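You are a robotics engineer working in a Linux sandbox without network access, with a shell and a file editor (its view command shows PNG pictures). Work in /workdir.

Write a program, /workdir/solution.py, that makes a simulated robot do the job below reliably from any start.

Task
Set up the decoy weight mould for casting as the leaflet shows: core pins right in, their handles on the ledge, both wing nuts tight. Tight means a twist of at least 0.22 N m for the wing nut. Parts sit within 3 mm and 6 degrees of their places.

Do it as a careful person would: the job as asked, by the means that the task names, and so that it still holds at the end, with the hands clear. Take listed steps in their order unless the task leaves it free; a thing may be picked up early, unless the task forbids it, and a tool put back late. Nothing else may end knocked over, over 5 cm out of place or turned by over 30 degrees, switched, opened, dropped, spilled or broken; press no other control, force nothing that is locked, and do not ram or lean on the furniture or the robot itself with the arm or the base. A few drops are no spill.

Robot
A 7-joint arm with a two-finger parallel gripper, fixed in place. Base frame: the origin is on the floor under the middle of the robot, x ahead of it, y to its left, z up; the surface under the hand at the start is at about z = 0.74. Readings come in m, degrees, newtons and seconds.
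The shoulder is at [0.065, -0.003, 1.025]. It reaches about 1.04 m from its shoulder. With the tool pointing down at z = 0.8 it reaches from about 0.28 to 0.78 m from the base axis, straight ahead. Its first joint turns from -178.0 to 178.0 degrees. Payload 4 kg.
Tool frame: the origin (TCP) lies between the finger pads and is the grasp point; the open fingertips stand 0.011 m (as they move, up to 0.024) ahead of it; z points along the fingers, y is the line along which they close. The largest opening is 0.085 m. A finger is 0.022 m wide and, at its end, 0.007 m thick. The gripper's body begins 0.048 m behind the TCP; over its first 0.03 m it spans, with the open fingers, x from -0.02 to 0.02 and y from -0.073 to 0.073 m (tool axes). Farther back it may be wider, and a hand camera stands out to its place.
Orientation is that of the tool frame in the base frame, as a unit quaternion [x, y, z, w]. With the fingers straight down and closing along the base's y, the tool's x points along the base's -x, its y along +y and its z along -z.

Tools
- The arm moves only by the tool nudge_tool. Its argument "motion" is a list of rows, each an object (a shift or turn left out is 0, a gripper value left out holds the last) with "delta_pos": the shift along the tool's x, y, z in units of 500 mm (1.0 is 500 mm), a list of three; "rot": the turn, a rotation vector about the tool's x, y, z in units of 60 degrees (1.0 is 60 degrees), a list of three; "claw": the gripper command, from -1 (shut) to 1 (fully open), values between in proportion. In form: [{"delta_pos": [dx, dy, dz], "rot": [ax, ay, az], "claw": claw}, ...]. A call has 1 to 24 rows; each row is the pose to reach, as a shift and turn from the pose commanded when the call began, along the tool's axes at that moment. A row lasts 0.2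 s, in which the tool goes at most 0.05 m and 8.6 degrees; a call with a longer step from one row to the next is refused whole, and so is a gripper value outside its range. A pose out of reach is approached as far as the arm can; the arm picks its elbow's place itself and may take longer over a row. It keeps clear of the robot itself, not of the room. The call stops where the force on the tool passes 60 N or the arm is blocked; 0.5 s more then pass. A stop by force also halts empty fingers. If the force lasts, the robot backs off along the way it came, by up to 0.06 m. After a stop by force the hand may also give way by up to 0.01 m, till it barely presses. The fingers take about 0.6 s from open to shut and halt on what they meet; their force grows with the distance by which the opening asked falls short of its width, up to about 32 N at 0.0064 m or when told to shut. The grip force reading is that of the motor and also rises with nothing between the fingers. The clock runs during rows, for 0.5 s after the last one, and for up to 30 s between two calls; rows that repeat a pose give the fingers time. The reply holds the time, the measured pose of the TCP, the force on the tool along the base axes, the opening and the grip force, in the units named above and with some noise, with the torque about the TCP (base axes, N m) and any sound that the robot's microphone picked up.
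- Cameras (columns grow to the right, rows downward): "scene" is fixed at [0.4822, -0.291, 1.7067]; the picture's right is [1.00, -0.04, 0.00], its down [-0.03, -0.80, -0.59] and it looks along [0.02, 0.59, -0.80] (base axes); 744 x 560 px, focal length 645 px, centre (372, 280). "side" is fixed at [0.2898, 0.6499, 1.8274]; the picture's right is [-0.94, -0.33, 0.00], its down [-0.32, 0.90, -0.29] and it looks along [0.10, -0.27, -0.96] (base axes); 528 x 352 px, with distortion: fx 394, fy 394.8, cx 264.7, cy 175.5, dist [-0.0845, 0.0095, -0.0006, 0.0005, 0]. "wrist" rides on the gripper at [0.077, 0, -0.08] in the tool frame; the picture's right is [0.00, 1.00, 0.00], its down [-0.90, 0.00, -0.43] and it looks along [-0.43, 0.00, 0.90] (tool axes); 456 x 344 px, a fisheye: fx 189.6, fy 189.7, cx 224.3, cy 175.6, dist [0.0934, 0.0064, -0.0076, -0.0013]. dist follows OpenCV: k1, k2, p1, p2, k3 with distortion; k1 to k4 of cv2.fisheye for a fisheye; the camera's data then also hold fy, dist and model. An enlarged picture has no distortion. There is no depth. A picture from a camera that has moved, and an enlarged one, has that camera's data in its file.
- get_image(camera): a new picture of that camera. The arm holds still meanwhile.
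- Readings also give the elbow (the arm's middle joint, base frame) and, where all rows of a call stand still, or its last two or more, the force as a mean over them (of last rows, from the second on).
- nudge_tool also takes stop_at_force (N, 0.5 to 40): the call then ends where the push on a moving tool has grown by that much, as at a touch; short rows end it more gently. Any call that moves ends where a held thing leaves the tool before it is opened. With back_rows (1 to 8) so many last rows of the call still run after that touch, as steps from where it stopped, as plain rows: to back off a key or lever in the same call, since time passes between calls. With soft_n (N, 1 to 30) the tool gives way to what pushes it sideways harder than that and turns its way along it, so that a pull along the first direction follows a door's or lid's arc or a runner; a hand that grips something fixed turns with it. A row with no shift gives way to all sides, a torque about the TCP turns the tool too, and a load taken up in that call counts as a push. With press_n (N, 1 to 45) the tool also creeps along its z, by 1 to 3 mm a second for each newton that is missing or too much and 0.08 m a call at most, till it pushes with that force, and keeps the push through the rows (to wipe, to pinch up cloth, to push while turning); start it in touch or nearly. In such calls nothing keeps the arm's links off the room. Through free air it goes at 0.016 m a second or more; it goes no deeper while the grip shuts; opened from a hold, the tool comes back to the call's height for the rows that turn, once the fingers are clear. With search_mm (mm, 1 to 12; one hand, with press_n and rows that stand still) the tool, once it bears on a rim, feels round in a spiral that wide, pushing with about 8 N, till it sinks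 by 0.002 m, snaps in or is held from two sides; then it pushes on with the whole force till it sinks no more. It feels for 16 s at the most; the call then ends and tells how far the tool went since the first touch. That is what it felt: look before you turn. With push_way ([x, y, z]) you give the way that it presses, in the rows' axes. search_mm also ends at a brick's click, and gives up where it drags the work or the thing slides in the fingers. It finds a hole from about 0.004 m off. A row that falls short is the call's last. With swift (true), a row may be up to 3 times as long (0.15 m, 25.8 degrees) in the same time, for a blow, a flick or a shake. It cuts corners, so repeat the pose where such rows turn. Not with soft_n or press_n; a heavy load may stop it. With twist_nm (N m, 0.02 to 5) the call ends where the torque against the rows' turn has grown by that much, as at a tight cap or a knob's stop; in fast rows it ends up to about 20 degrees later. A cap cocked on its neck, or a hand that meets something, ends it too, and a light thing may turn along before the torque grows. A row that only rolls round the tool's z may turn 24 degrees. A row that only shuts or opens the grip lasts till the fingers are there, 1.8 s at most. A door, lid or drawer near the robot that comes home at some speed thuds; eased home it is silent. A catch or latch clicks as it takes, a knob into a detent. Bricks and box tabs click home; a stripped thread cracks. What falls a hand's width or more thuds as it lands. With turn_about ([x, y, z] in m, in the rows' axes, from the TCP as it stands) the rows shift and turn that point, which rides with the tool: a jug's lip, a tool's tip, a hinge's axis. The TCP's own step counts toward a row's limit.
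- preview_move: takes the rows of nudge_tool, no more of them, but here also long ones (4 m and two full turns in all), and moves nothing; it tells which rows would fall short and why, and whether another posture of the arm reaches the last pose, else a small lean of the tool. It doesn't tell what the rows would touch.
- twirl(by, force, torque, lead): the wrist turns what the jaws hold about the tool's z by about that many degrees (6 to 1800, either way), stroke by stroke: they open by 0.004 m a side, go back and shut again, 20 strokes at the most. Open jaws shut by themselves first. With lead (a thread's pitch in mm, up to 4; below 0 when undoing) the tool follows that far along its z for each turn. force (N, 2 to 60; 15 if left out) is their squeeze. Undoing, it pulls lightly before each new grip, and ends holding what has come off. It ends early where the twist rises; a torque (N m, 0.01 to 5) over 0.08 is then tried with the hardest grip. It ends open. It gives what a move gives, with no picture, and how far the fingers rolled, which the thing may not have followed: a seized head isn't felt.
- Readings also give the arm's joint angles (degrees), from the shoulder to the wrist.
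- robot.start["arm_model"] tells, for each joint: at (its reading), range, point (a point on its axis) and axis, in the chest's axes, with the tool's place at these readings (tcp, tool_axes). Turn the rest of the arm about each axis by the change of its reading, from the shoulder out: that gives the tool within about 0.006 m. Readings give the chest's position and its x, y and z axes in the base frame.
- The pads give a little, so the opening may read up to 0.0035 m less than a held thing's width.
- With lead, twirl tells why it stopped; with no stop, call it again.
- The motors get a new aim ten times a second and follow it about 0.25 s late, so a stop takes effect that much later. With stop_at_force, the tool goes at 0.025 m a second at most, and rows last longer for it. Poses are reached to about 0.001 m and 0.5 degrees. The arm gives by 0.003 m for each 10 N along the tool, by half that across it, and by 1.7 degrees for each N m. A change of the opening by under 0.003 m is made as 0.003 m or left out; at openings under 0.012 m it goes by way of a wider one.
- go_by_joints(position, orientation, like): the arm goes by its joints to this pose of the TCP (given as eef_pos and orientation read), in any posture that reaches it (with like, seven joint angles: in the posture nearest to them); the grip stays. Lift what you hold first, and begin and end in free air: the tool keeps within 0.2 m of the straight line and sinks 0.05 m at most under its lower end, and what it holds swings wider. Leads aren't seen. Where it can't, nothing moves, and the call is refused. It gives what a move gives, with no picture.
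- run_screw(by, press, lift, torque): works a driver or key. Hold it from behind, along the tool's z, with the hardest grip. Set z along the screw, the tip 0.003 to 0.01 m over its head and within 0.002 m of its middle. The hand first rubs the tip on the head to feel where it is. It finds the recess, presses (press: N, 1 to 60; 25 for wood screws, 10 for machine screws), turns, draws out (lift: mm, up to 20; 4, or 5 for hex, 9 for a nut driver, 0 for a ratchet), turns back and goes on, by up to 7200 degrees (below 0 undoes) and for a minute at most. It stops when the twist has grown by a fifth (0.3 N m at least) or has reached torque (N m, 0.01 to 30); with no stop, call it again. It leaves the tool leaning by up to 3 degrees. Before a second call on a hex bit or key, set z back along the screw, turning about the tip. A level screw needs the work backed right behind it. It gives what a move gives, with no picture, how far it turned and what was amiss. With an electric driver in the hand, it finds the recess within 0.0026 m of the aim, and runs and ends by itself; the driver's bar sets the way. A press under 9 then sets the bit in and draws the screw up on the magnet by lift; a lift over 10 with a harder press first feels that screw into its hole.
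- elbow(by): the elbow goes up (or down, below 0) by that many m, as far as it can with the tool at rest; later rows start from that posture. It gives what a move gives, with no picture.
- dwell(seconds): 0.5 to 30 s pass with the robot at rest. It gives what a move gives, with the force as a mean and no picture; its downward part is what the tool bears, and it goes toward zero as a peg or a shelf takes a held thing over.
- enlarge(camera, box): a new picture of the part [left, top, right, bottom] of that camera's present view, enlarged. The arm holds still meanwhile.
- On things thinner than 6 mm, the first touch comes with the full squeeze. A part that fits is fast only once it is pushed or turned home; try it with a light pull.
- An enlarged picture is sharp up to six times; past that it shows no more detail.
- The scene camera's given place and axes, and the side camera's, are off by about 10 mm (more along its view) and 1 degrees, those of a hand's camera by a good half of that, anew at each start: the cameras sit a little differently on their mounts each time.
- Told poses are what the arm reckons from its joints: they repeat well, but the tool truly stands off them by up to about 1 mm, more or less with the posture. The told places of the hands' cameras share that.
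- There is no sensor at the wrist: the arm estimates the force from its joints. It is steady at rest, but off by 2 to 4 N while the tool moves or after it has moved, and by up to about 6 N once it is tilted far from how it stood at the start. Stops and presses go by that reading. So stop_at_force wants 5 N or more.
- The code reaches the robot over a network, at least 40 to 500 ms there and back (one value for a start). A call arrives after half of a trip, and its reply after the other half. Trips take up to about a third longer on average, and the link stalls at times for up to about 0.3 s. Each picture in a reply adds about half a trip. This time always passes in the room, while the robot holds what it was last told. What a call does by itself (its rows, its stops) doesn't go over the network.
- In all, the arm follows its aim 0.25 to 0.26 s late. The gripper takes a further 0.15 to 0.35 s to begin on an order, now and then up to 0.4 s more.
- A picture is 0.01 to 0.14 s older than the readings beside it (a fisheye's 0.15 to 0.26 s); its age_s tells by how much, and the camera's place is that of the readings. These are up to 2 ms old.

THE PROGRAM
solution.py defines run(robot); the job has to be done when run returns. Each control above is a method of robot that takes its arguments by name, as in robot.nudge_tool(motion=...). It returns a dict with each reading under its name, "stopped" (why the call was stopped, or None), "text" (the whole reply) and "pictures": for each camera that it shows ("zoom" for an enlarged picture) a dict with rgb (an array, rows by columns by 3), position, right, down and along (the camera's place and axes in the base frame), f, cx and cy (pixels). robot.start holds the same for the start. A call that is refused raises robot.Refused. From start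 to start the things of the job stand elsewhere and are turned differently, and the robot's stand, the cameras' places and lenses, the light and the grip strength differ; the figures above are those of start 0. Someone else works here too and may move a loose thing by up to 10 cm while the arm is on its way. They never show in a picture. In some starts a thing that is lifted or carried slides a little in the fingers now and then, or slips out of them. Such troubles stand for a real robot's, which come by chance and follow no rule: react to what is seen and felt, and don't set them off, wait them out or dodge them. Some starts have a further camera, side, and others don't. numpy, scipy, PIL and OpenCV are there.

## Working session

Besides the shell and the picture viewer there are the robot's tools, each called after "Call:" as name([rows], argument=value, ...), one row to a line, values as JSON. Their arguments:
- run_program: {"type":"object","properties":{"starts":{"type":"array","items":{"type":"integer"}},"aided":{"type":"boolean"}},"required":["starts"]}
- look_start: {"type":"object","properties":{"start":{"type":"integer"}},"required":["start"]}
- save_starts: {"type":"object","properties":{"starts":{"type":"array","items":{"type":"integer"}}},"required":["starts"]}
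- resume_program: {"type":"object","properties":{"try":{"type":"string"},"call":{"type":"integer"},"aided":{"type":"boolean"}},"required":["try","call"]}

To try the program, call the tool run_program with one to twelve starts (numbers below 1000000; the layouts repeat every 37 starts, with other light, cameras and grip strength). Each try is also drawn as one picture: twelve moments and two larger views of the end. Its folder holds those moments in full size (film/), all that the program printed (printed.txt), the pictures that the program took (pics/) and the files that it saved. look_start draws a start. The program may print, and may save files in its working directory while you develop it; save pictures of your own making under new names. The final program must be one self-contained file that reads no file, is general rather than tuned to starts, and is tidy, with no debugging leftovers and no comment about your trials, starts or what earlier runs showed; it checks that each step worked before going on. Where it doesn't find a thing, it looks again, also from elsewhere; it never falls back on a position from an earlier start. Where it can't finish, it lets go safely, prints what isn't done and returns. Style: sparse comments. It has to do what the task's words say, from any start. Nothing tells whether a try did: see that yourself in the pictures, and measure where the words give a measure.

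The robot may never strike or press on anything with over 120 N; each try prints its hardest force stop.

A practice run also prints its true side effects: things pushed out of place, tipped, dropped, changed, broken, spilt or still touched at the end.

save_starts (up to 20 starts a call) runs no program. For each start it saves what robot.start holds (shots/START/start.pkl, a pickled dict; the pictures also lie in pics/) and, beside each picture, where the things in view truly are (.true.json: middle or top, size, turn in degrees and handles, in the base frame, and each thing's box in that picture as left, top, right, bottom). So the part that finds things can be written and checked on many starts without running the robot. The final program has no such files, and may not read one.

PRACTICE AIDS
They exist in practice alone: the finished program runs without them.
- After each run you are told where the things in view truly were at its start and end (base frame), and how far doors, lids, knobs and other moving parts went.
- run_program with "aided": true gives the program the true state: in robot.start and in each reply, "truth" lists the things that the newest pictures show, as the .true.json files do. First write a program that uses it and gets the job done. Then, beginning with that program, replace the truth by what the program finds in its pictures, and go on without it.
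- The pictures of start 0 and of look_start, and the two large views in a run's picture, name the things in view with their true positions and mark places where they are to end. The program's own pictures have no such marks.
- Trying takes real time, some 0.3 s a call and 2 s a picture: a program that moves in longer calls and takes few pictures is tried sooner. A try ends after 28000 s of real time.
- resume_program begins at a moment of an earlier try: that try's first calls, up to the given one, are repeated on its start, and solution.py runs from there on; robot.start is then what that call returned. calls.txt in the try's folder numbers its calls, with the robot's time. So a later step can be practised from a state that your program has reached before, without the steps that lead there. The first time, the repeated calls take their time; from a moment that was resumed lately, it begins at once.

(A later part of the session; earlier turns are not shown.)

View /workdir/th_701.png

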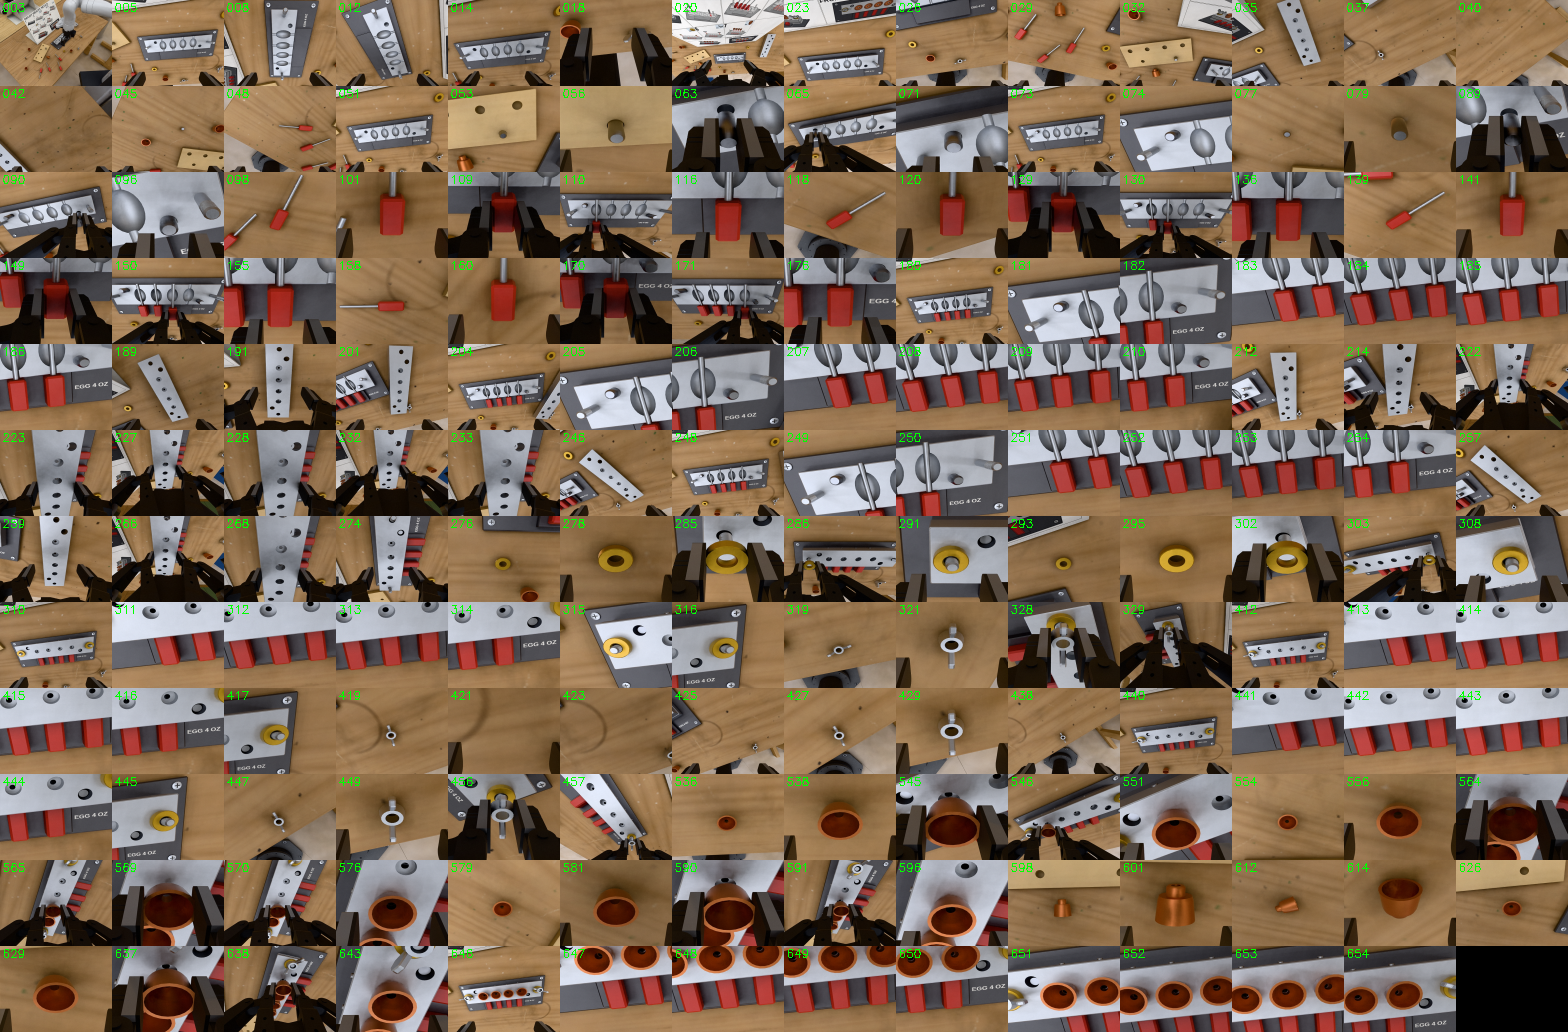

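View /workdir/th_649.png

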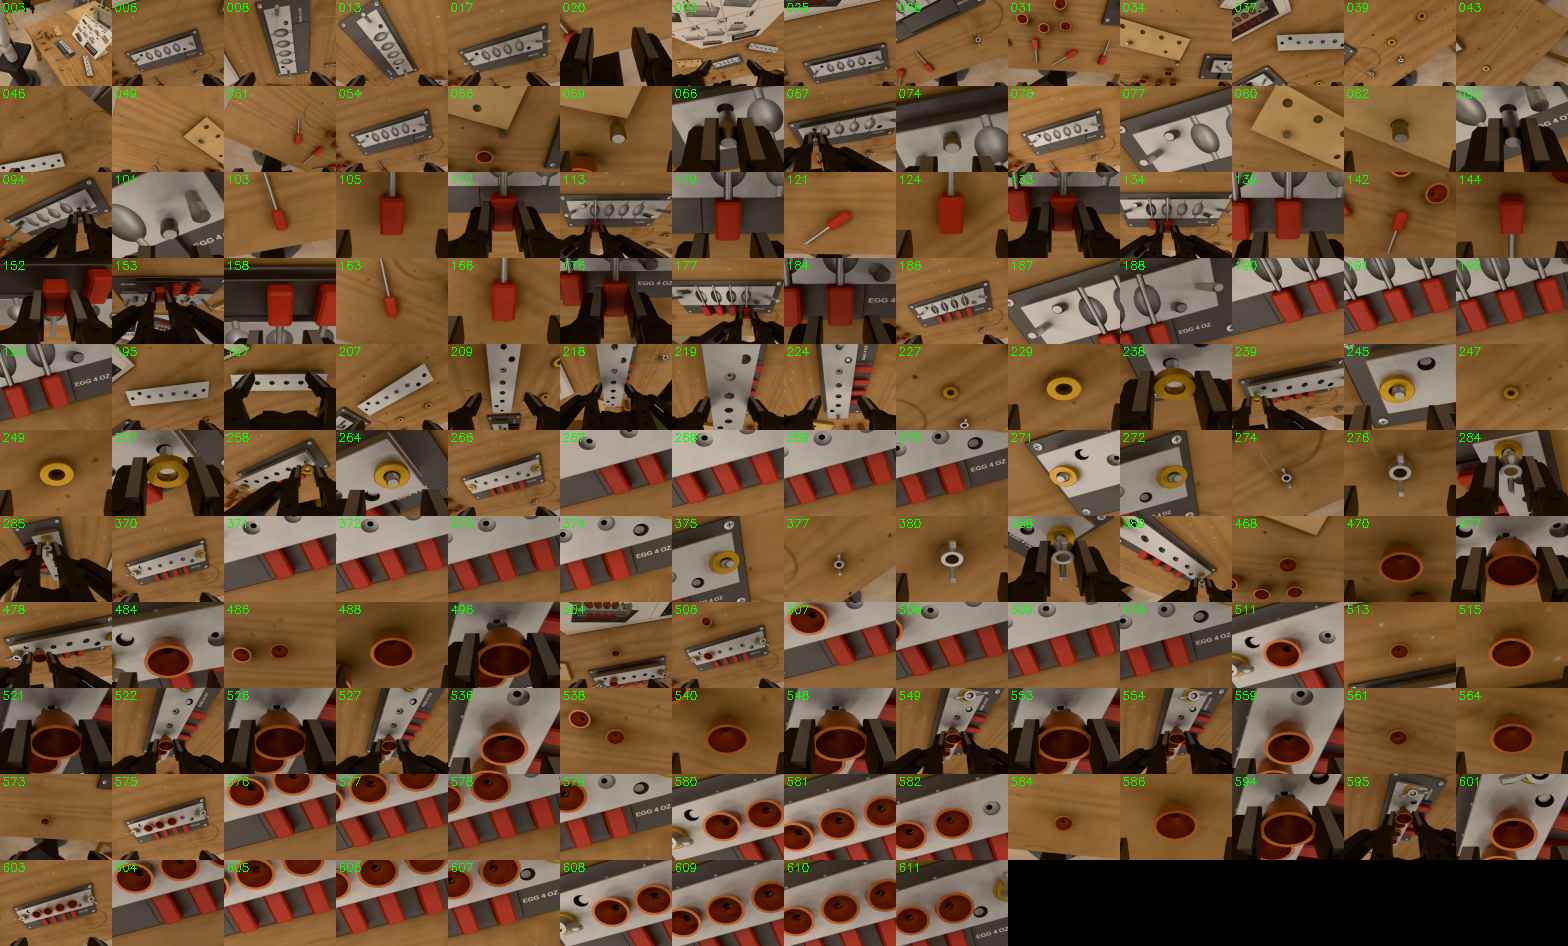

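View /workdir/th_610.png

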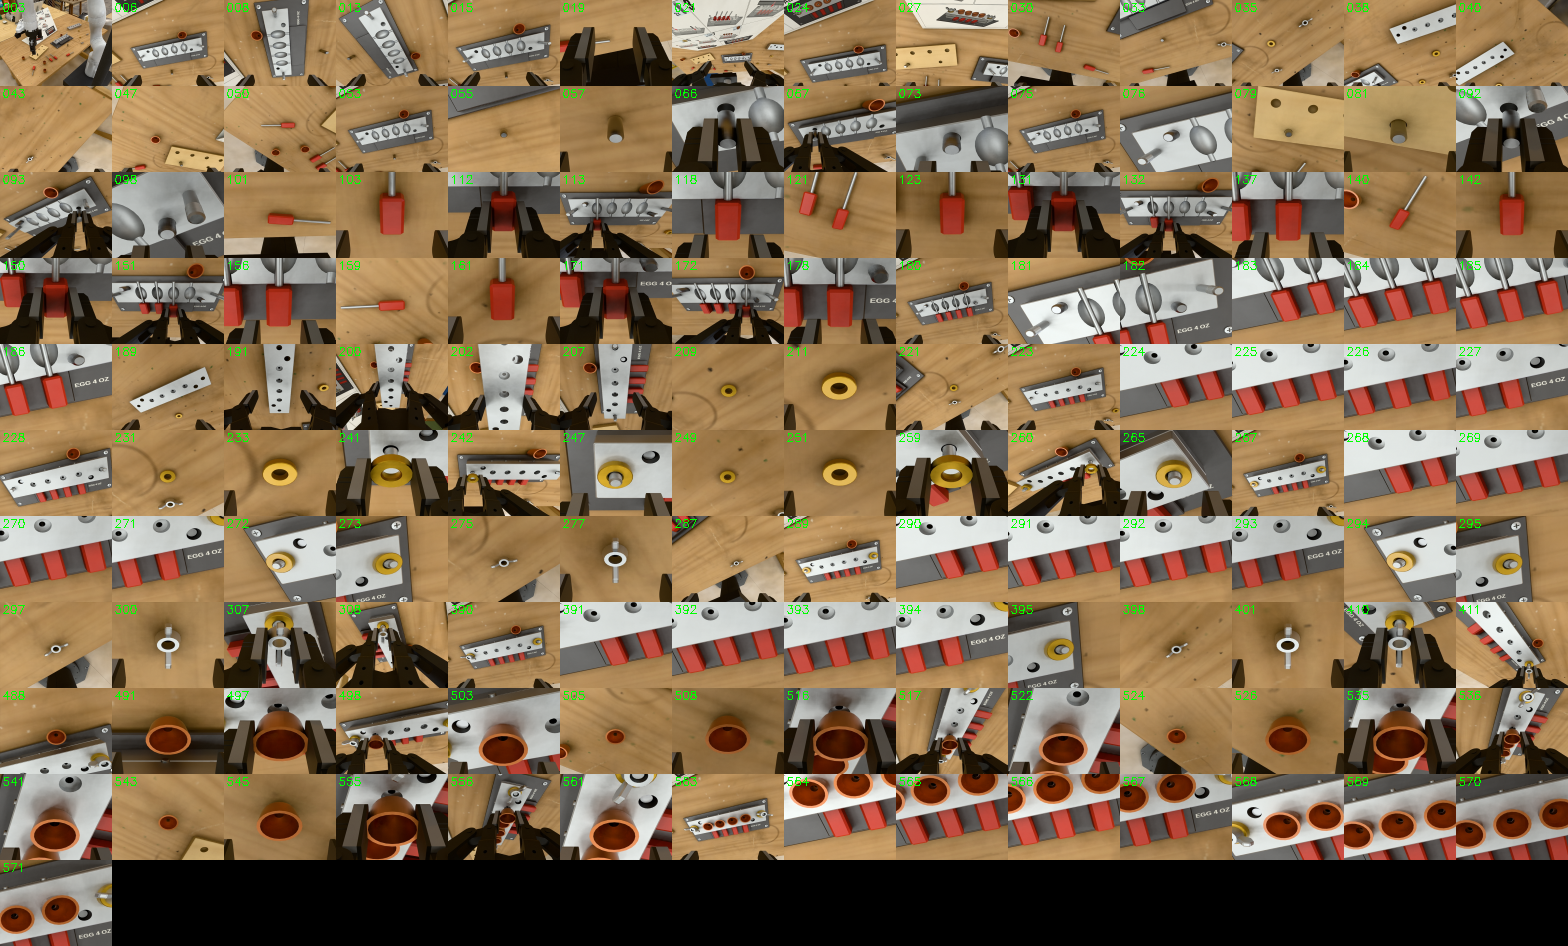

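View /workdir/th_636.png

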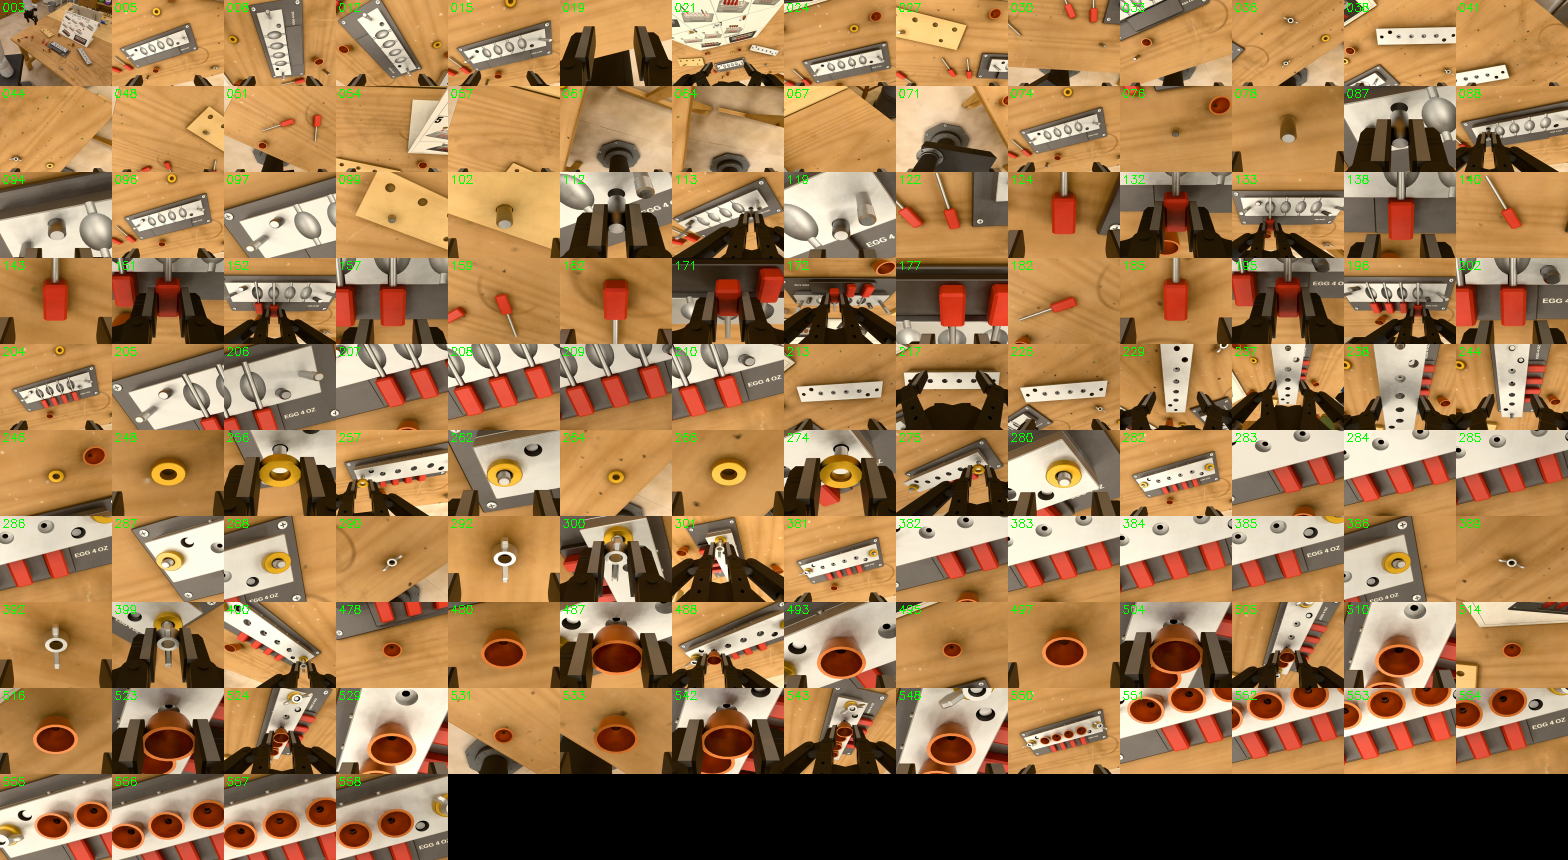

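View /workdir/th_675.png

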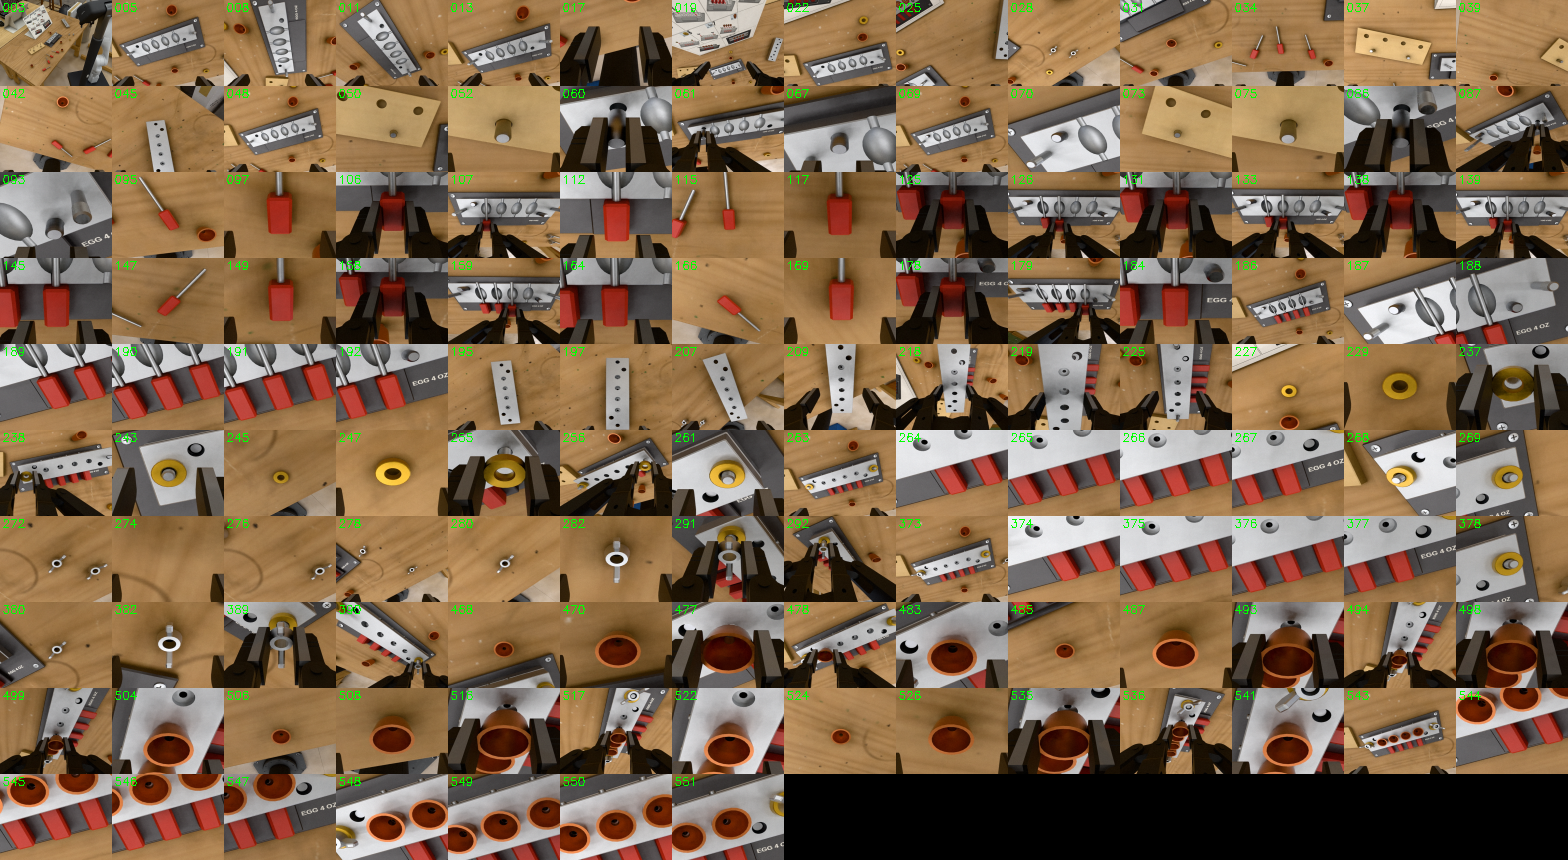

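View /workdir/th_714.png

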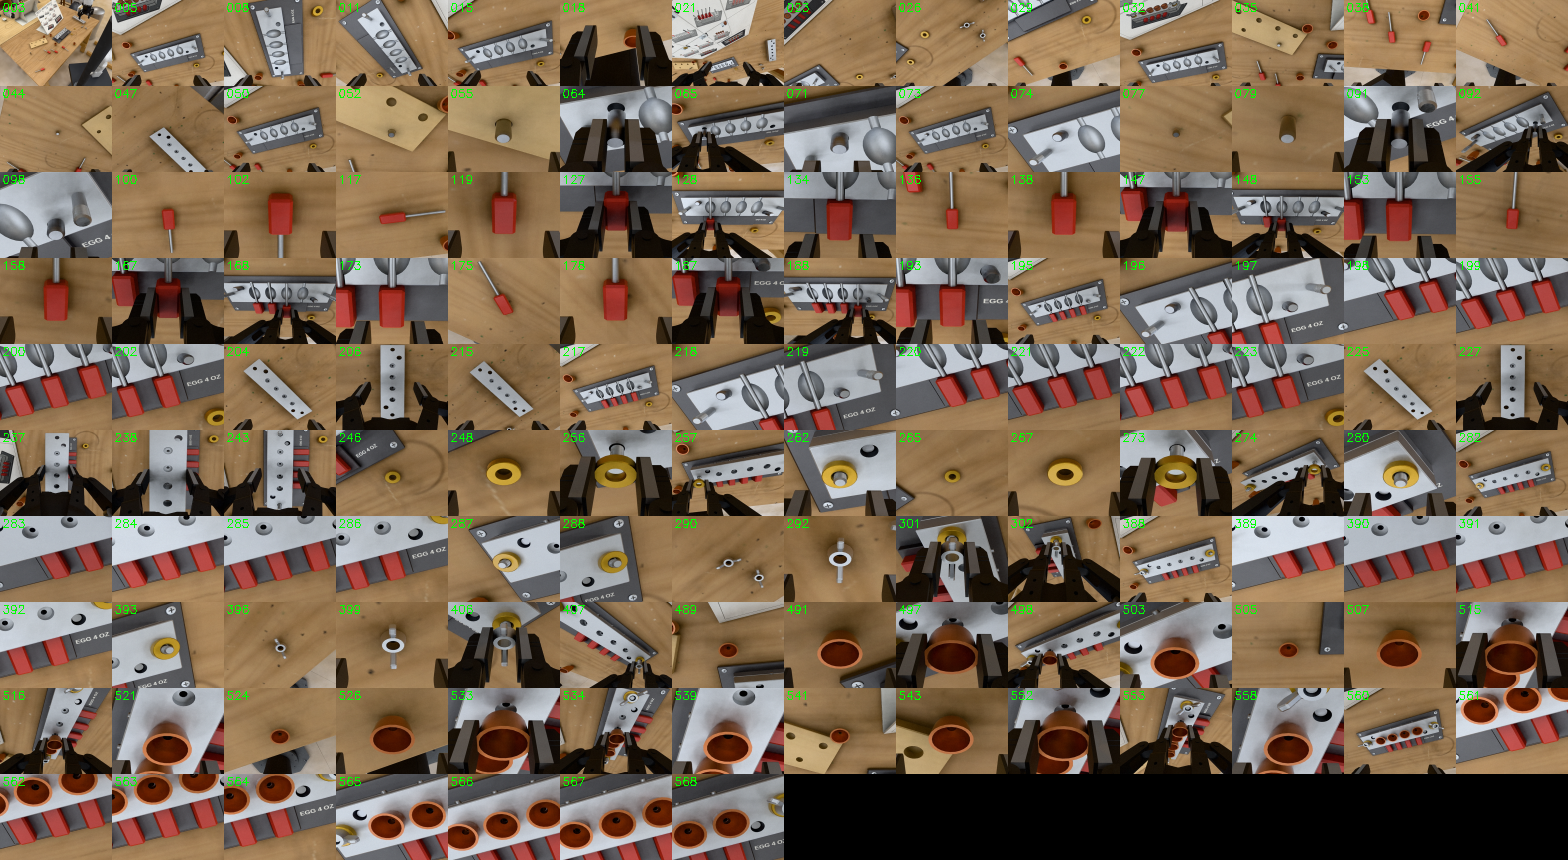

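View /workdir/th_623.png

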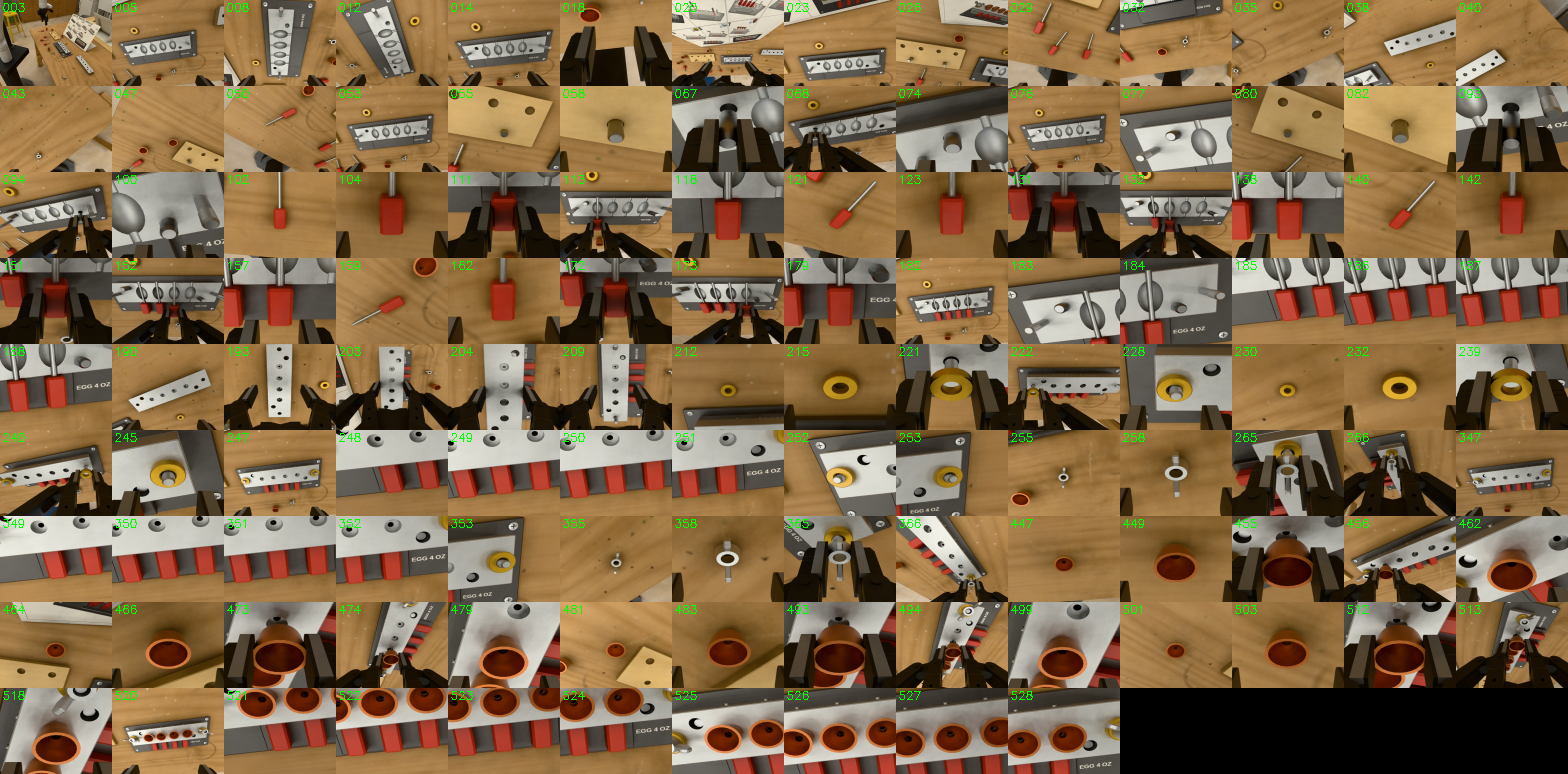

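View /workdir/th_662.png

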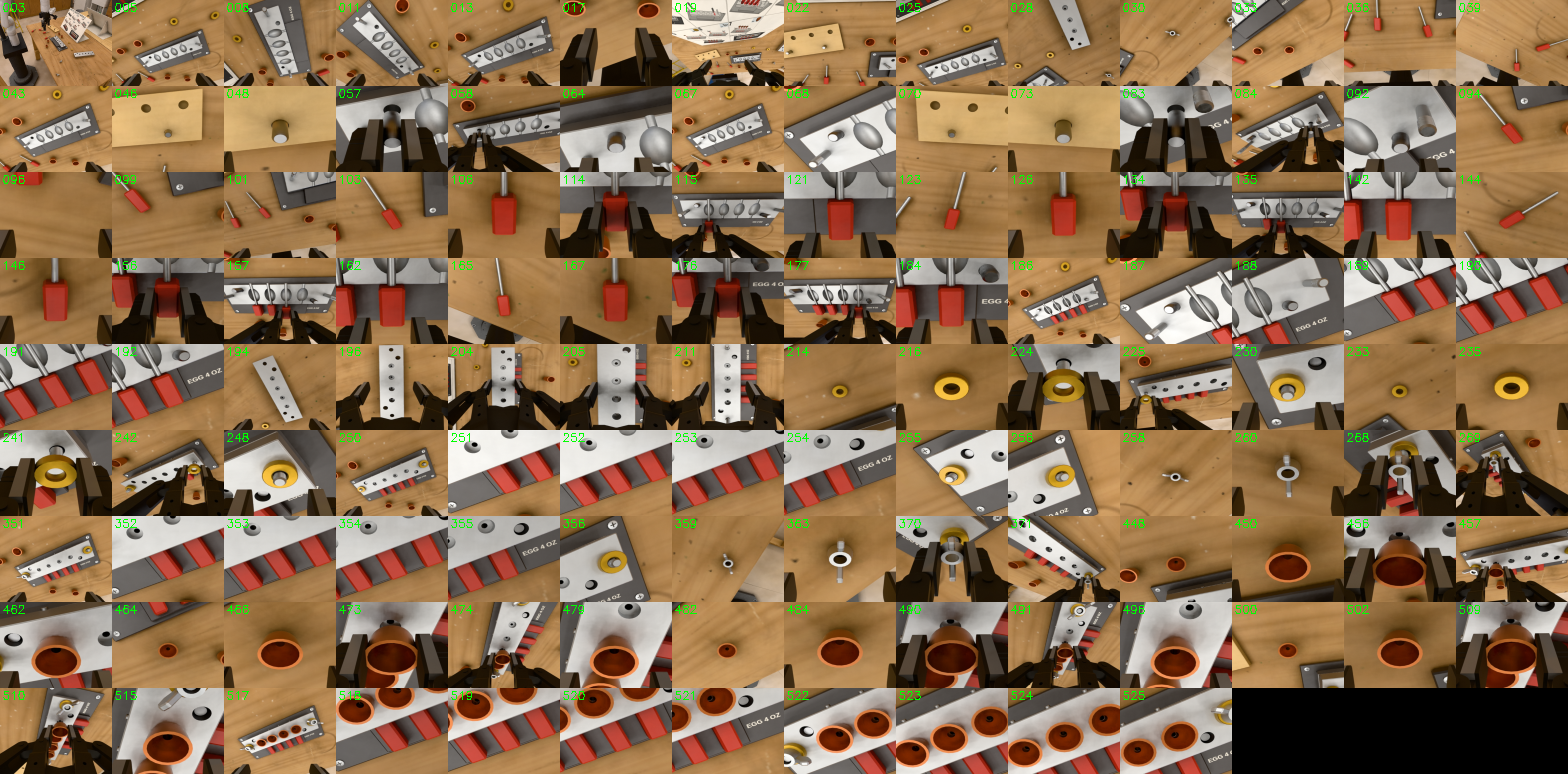

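View /workdir/th_688.png

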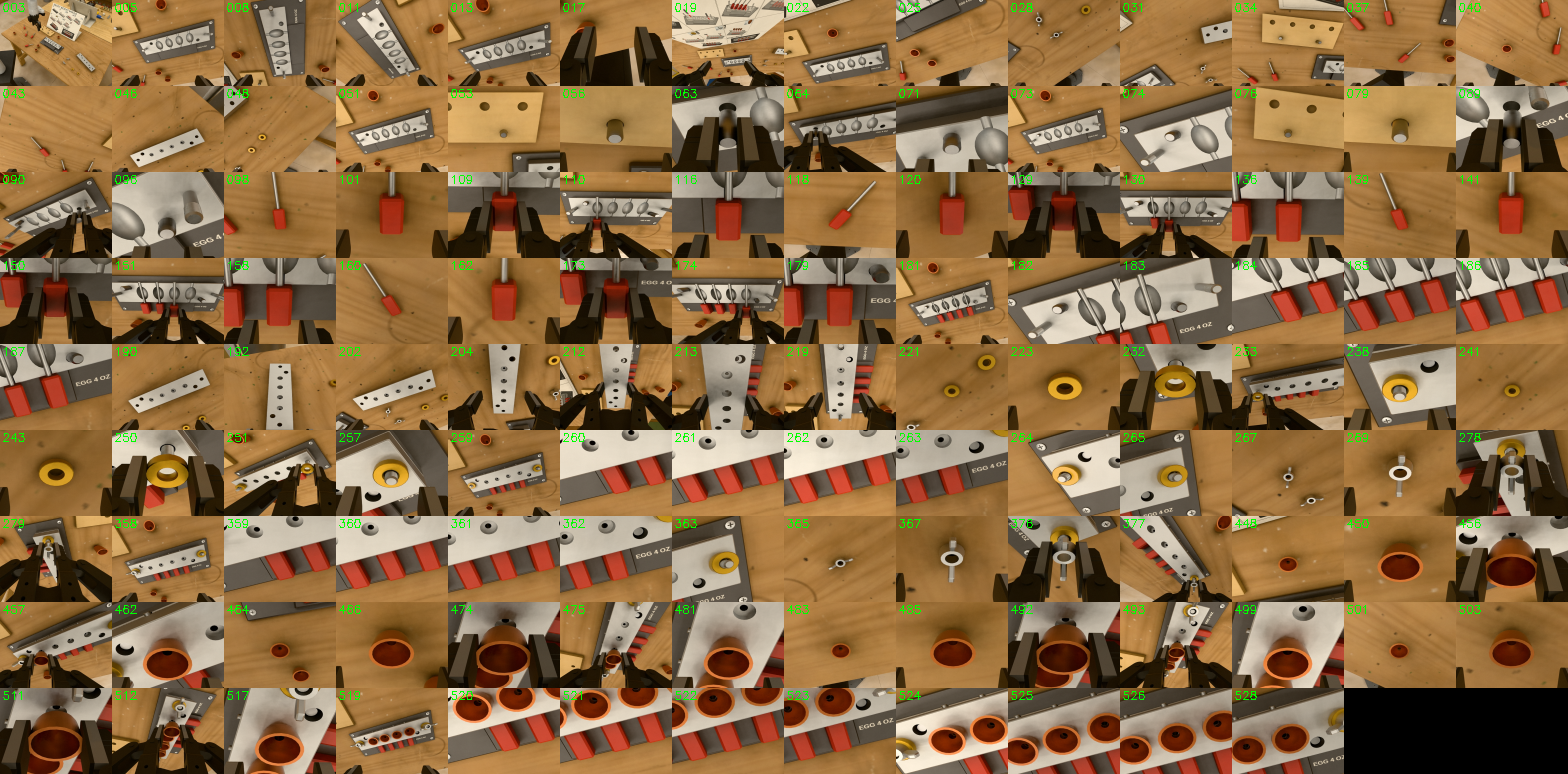

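View /workdir/th_702.png

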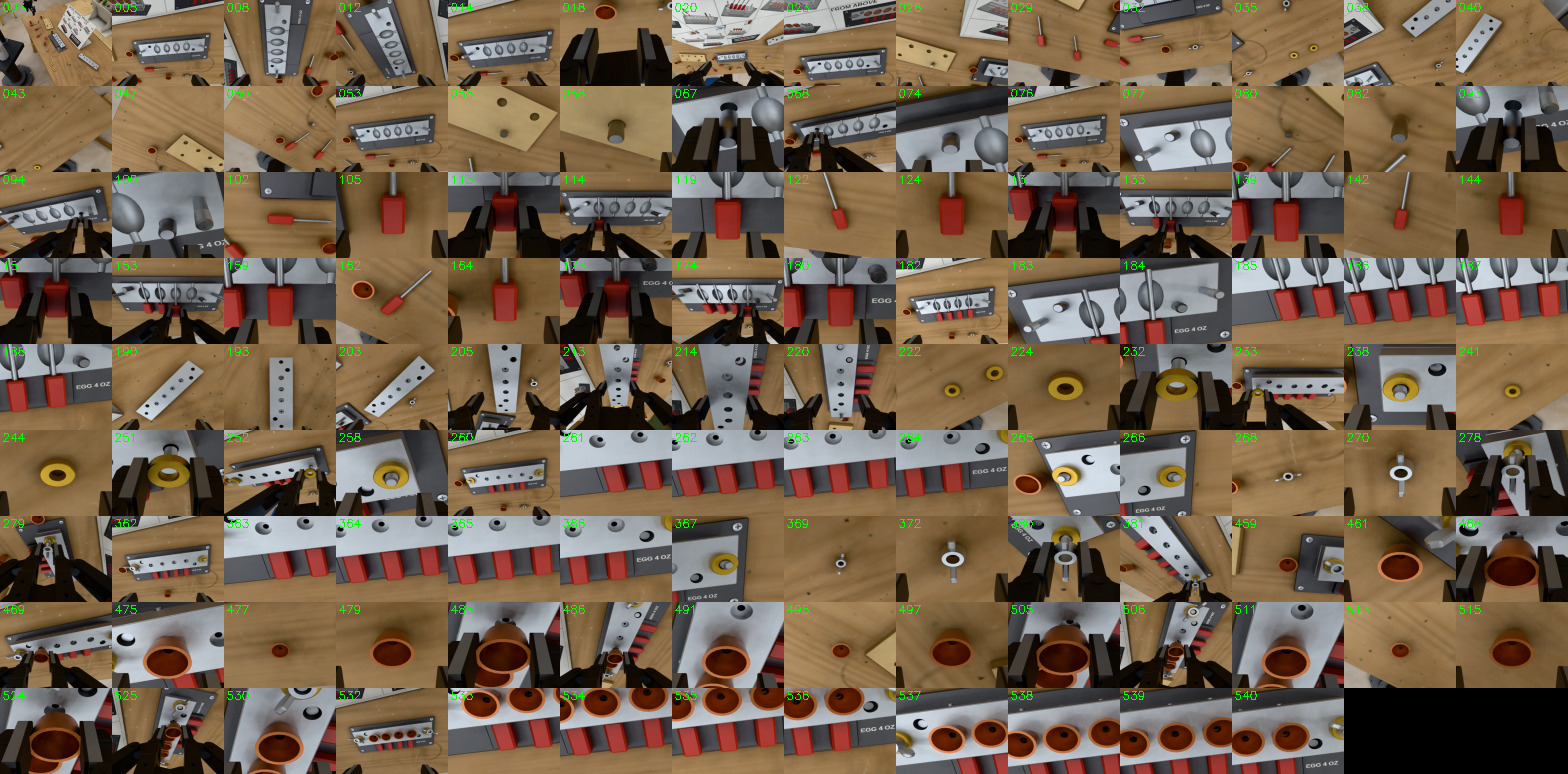

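```bash
cd /workdir; grep -n "FIRM" solution.py; sed -n '/def tighten/,/^    def /p' solution.py | head -70; sed -n '/^def run/,$p' solution.py
```

```text
34:FIRM = 0.22 + 0.1
1914:                firm = max(twists[-2:]) > FIRM
1915:                if min(twists[-6:]) > FIRM or min(twists[-3:]) > FIRM and np.mean(twists[-3:]) > FIRM + 0.1:
    def tighten(self, stud):
        """Runs the nut down by half turns till the torque shows that it is tight."""
        arm, nut = self.arm, self.held
        self.held, nut.pose = None, Pose(stud)
        out, high, idle, careful = bearing(stud - SHOULDER), Nut.entry - 0.0006, [], False
        point, width, past = nut.hold
        upright = Pose(stud + (point[2] - past + fingertip(width)) * EZ, downward(out))
        home = leant(upright.shifted(high * EZ), stud + (high + 0.003) * EZ).shifted(-high * EZ)

        def at(roll):
            return Pose(home.p + high * EZ, home.R @ turn(-roll * EZ))

        def rolled():
            return -bearing(home.R.T @ arm.pose.R[:, 0])

        def sweep(end):
            return [at(roll) for roll in np.linspace(rolled(), end, int(abs(end - rolled()) / (15 * DEG)) + 2)]

        arm.grip(0.054)
        arm.line(at(rolled()), 0.003, loaded=True)
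        for stroke in range(24):
            if stroke:
                arm.grip(0.054)
            first = wrap(rolled() - 30 * DEG, np.pi) + 30 * DEG
            arm.rows(sweep(first), loaded=True)
            if np.linalg.norm(arm.pose.p - at(first).p) > 0.0012:
                arm.line(at(first), rest=1)
            idle.append(arm.twist)
            arm.aim = arm.pose
            arm.grip(0)
            if arm.width < 0.008:
                raise Trouble('a wing nut is not on its stud')
            twists, firm = [0.0], False
            while rolled() > -(126 if firm else 86) * DEG:
                roll = rolled()
                step = 2.5 * DEG if firm else 15 * DEG if careful or high < 0.0014 else roll + np.pi / 2
                pause = [at(roll - step)] if step < 0.3 else []
                stopped = not arm.rows(sweep(roll - step) + pause, loaded=True, twist_nm=0.7)
                high = max(high - PITCH * (roll - rolled()) / (2 * np.pi), 0.0)
                careful = careful or stopped
                twists.append(arm.twist - np.mean(idle))
                firm = max(twists[-2:]) > FIRM
                if min(twists[-6:]) > FIRM or min(twists[-3:]) > FIRM and np.mean(twists[-3:]) > FIRM + 0.1:
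                    nut.pose = flat(stud, bearing(arm.pose.R[:, 0]))
                    arm.grip(0.045)
                    arm.rise(0.04, loaded=True)
                    arm.raise_elbow()
                    return
        raise Trouble('a wing nut would not get tight')

    def locate(self, view, thing):
def run(robot):
    job = Job(robot)
    try:
        job.find_mould()
        job.finish()
        print('The mould is set up.')
    except (Trouble, robot.Refused) as trouble:
        left = ', '.join(kind.name for kind, _ in job.to_do())
        print(f'Stopped, as {trouble}.' + (f' Not fitted: {left}.' if left else ''))
    job.withdraw()
```

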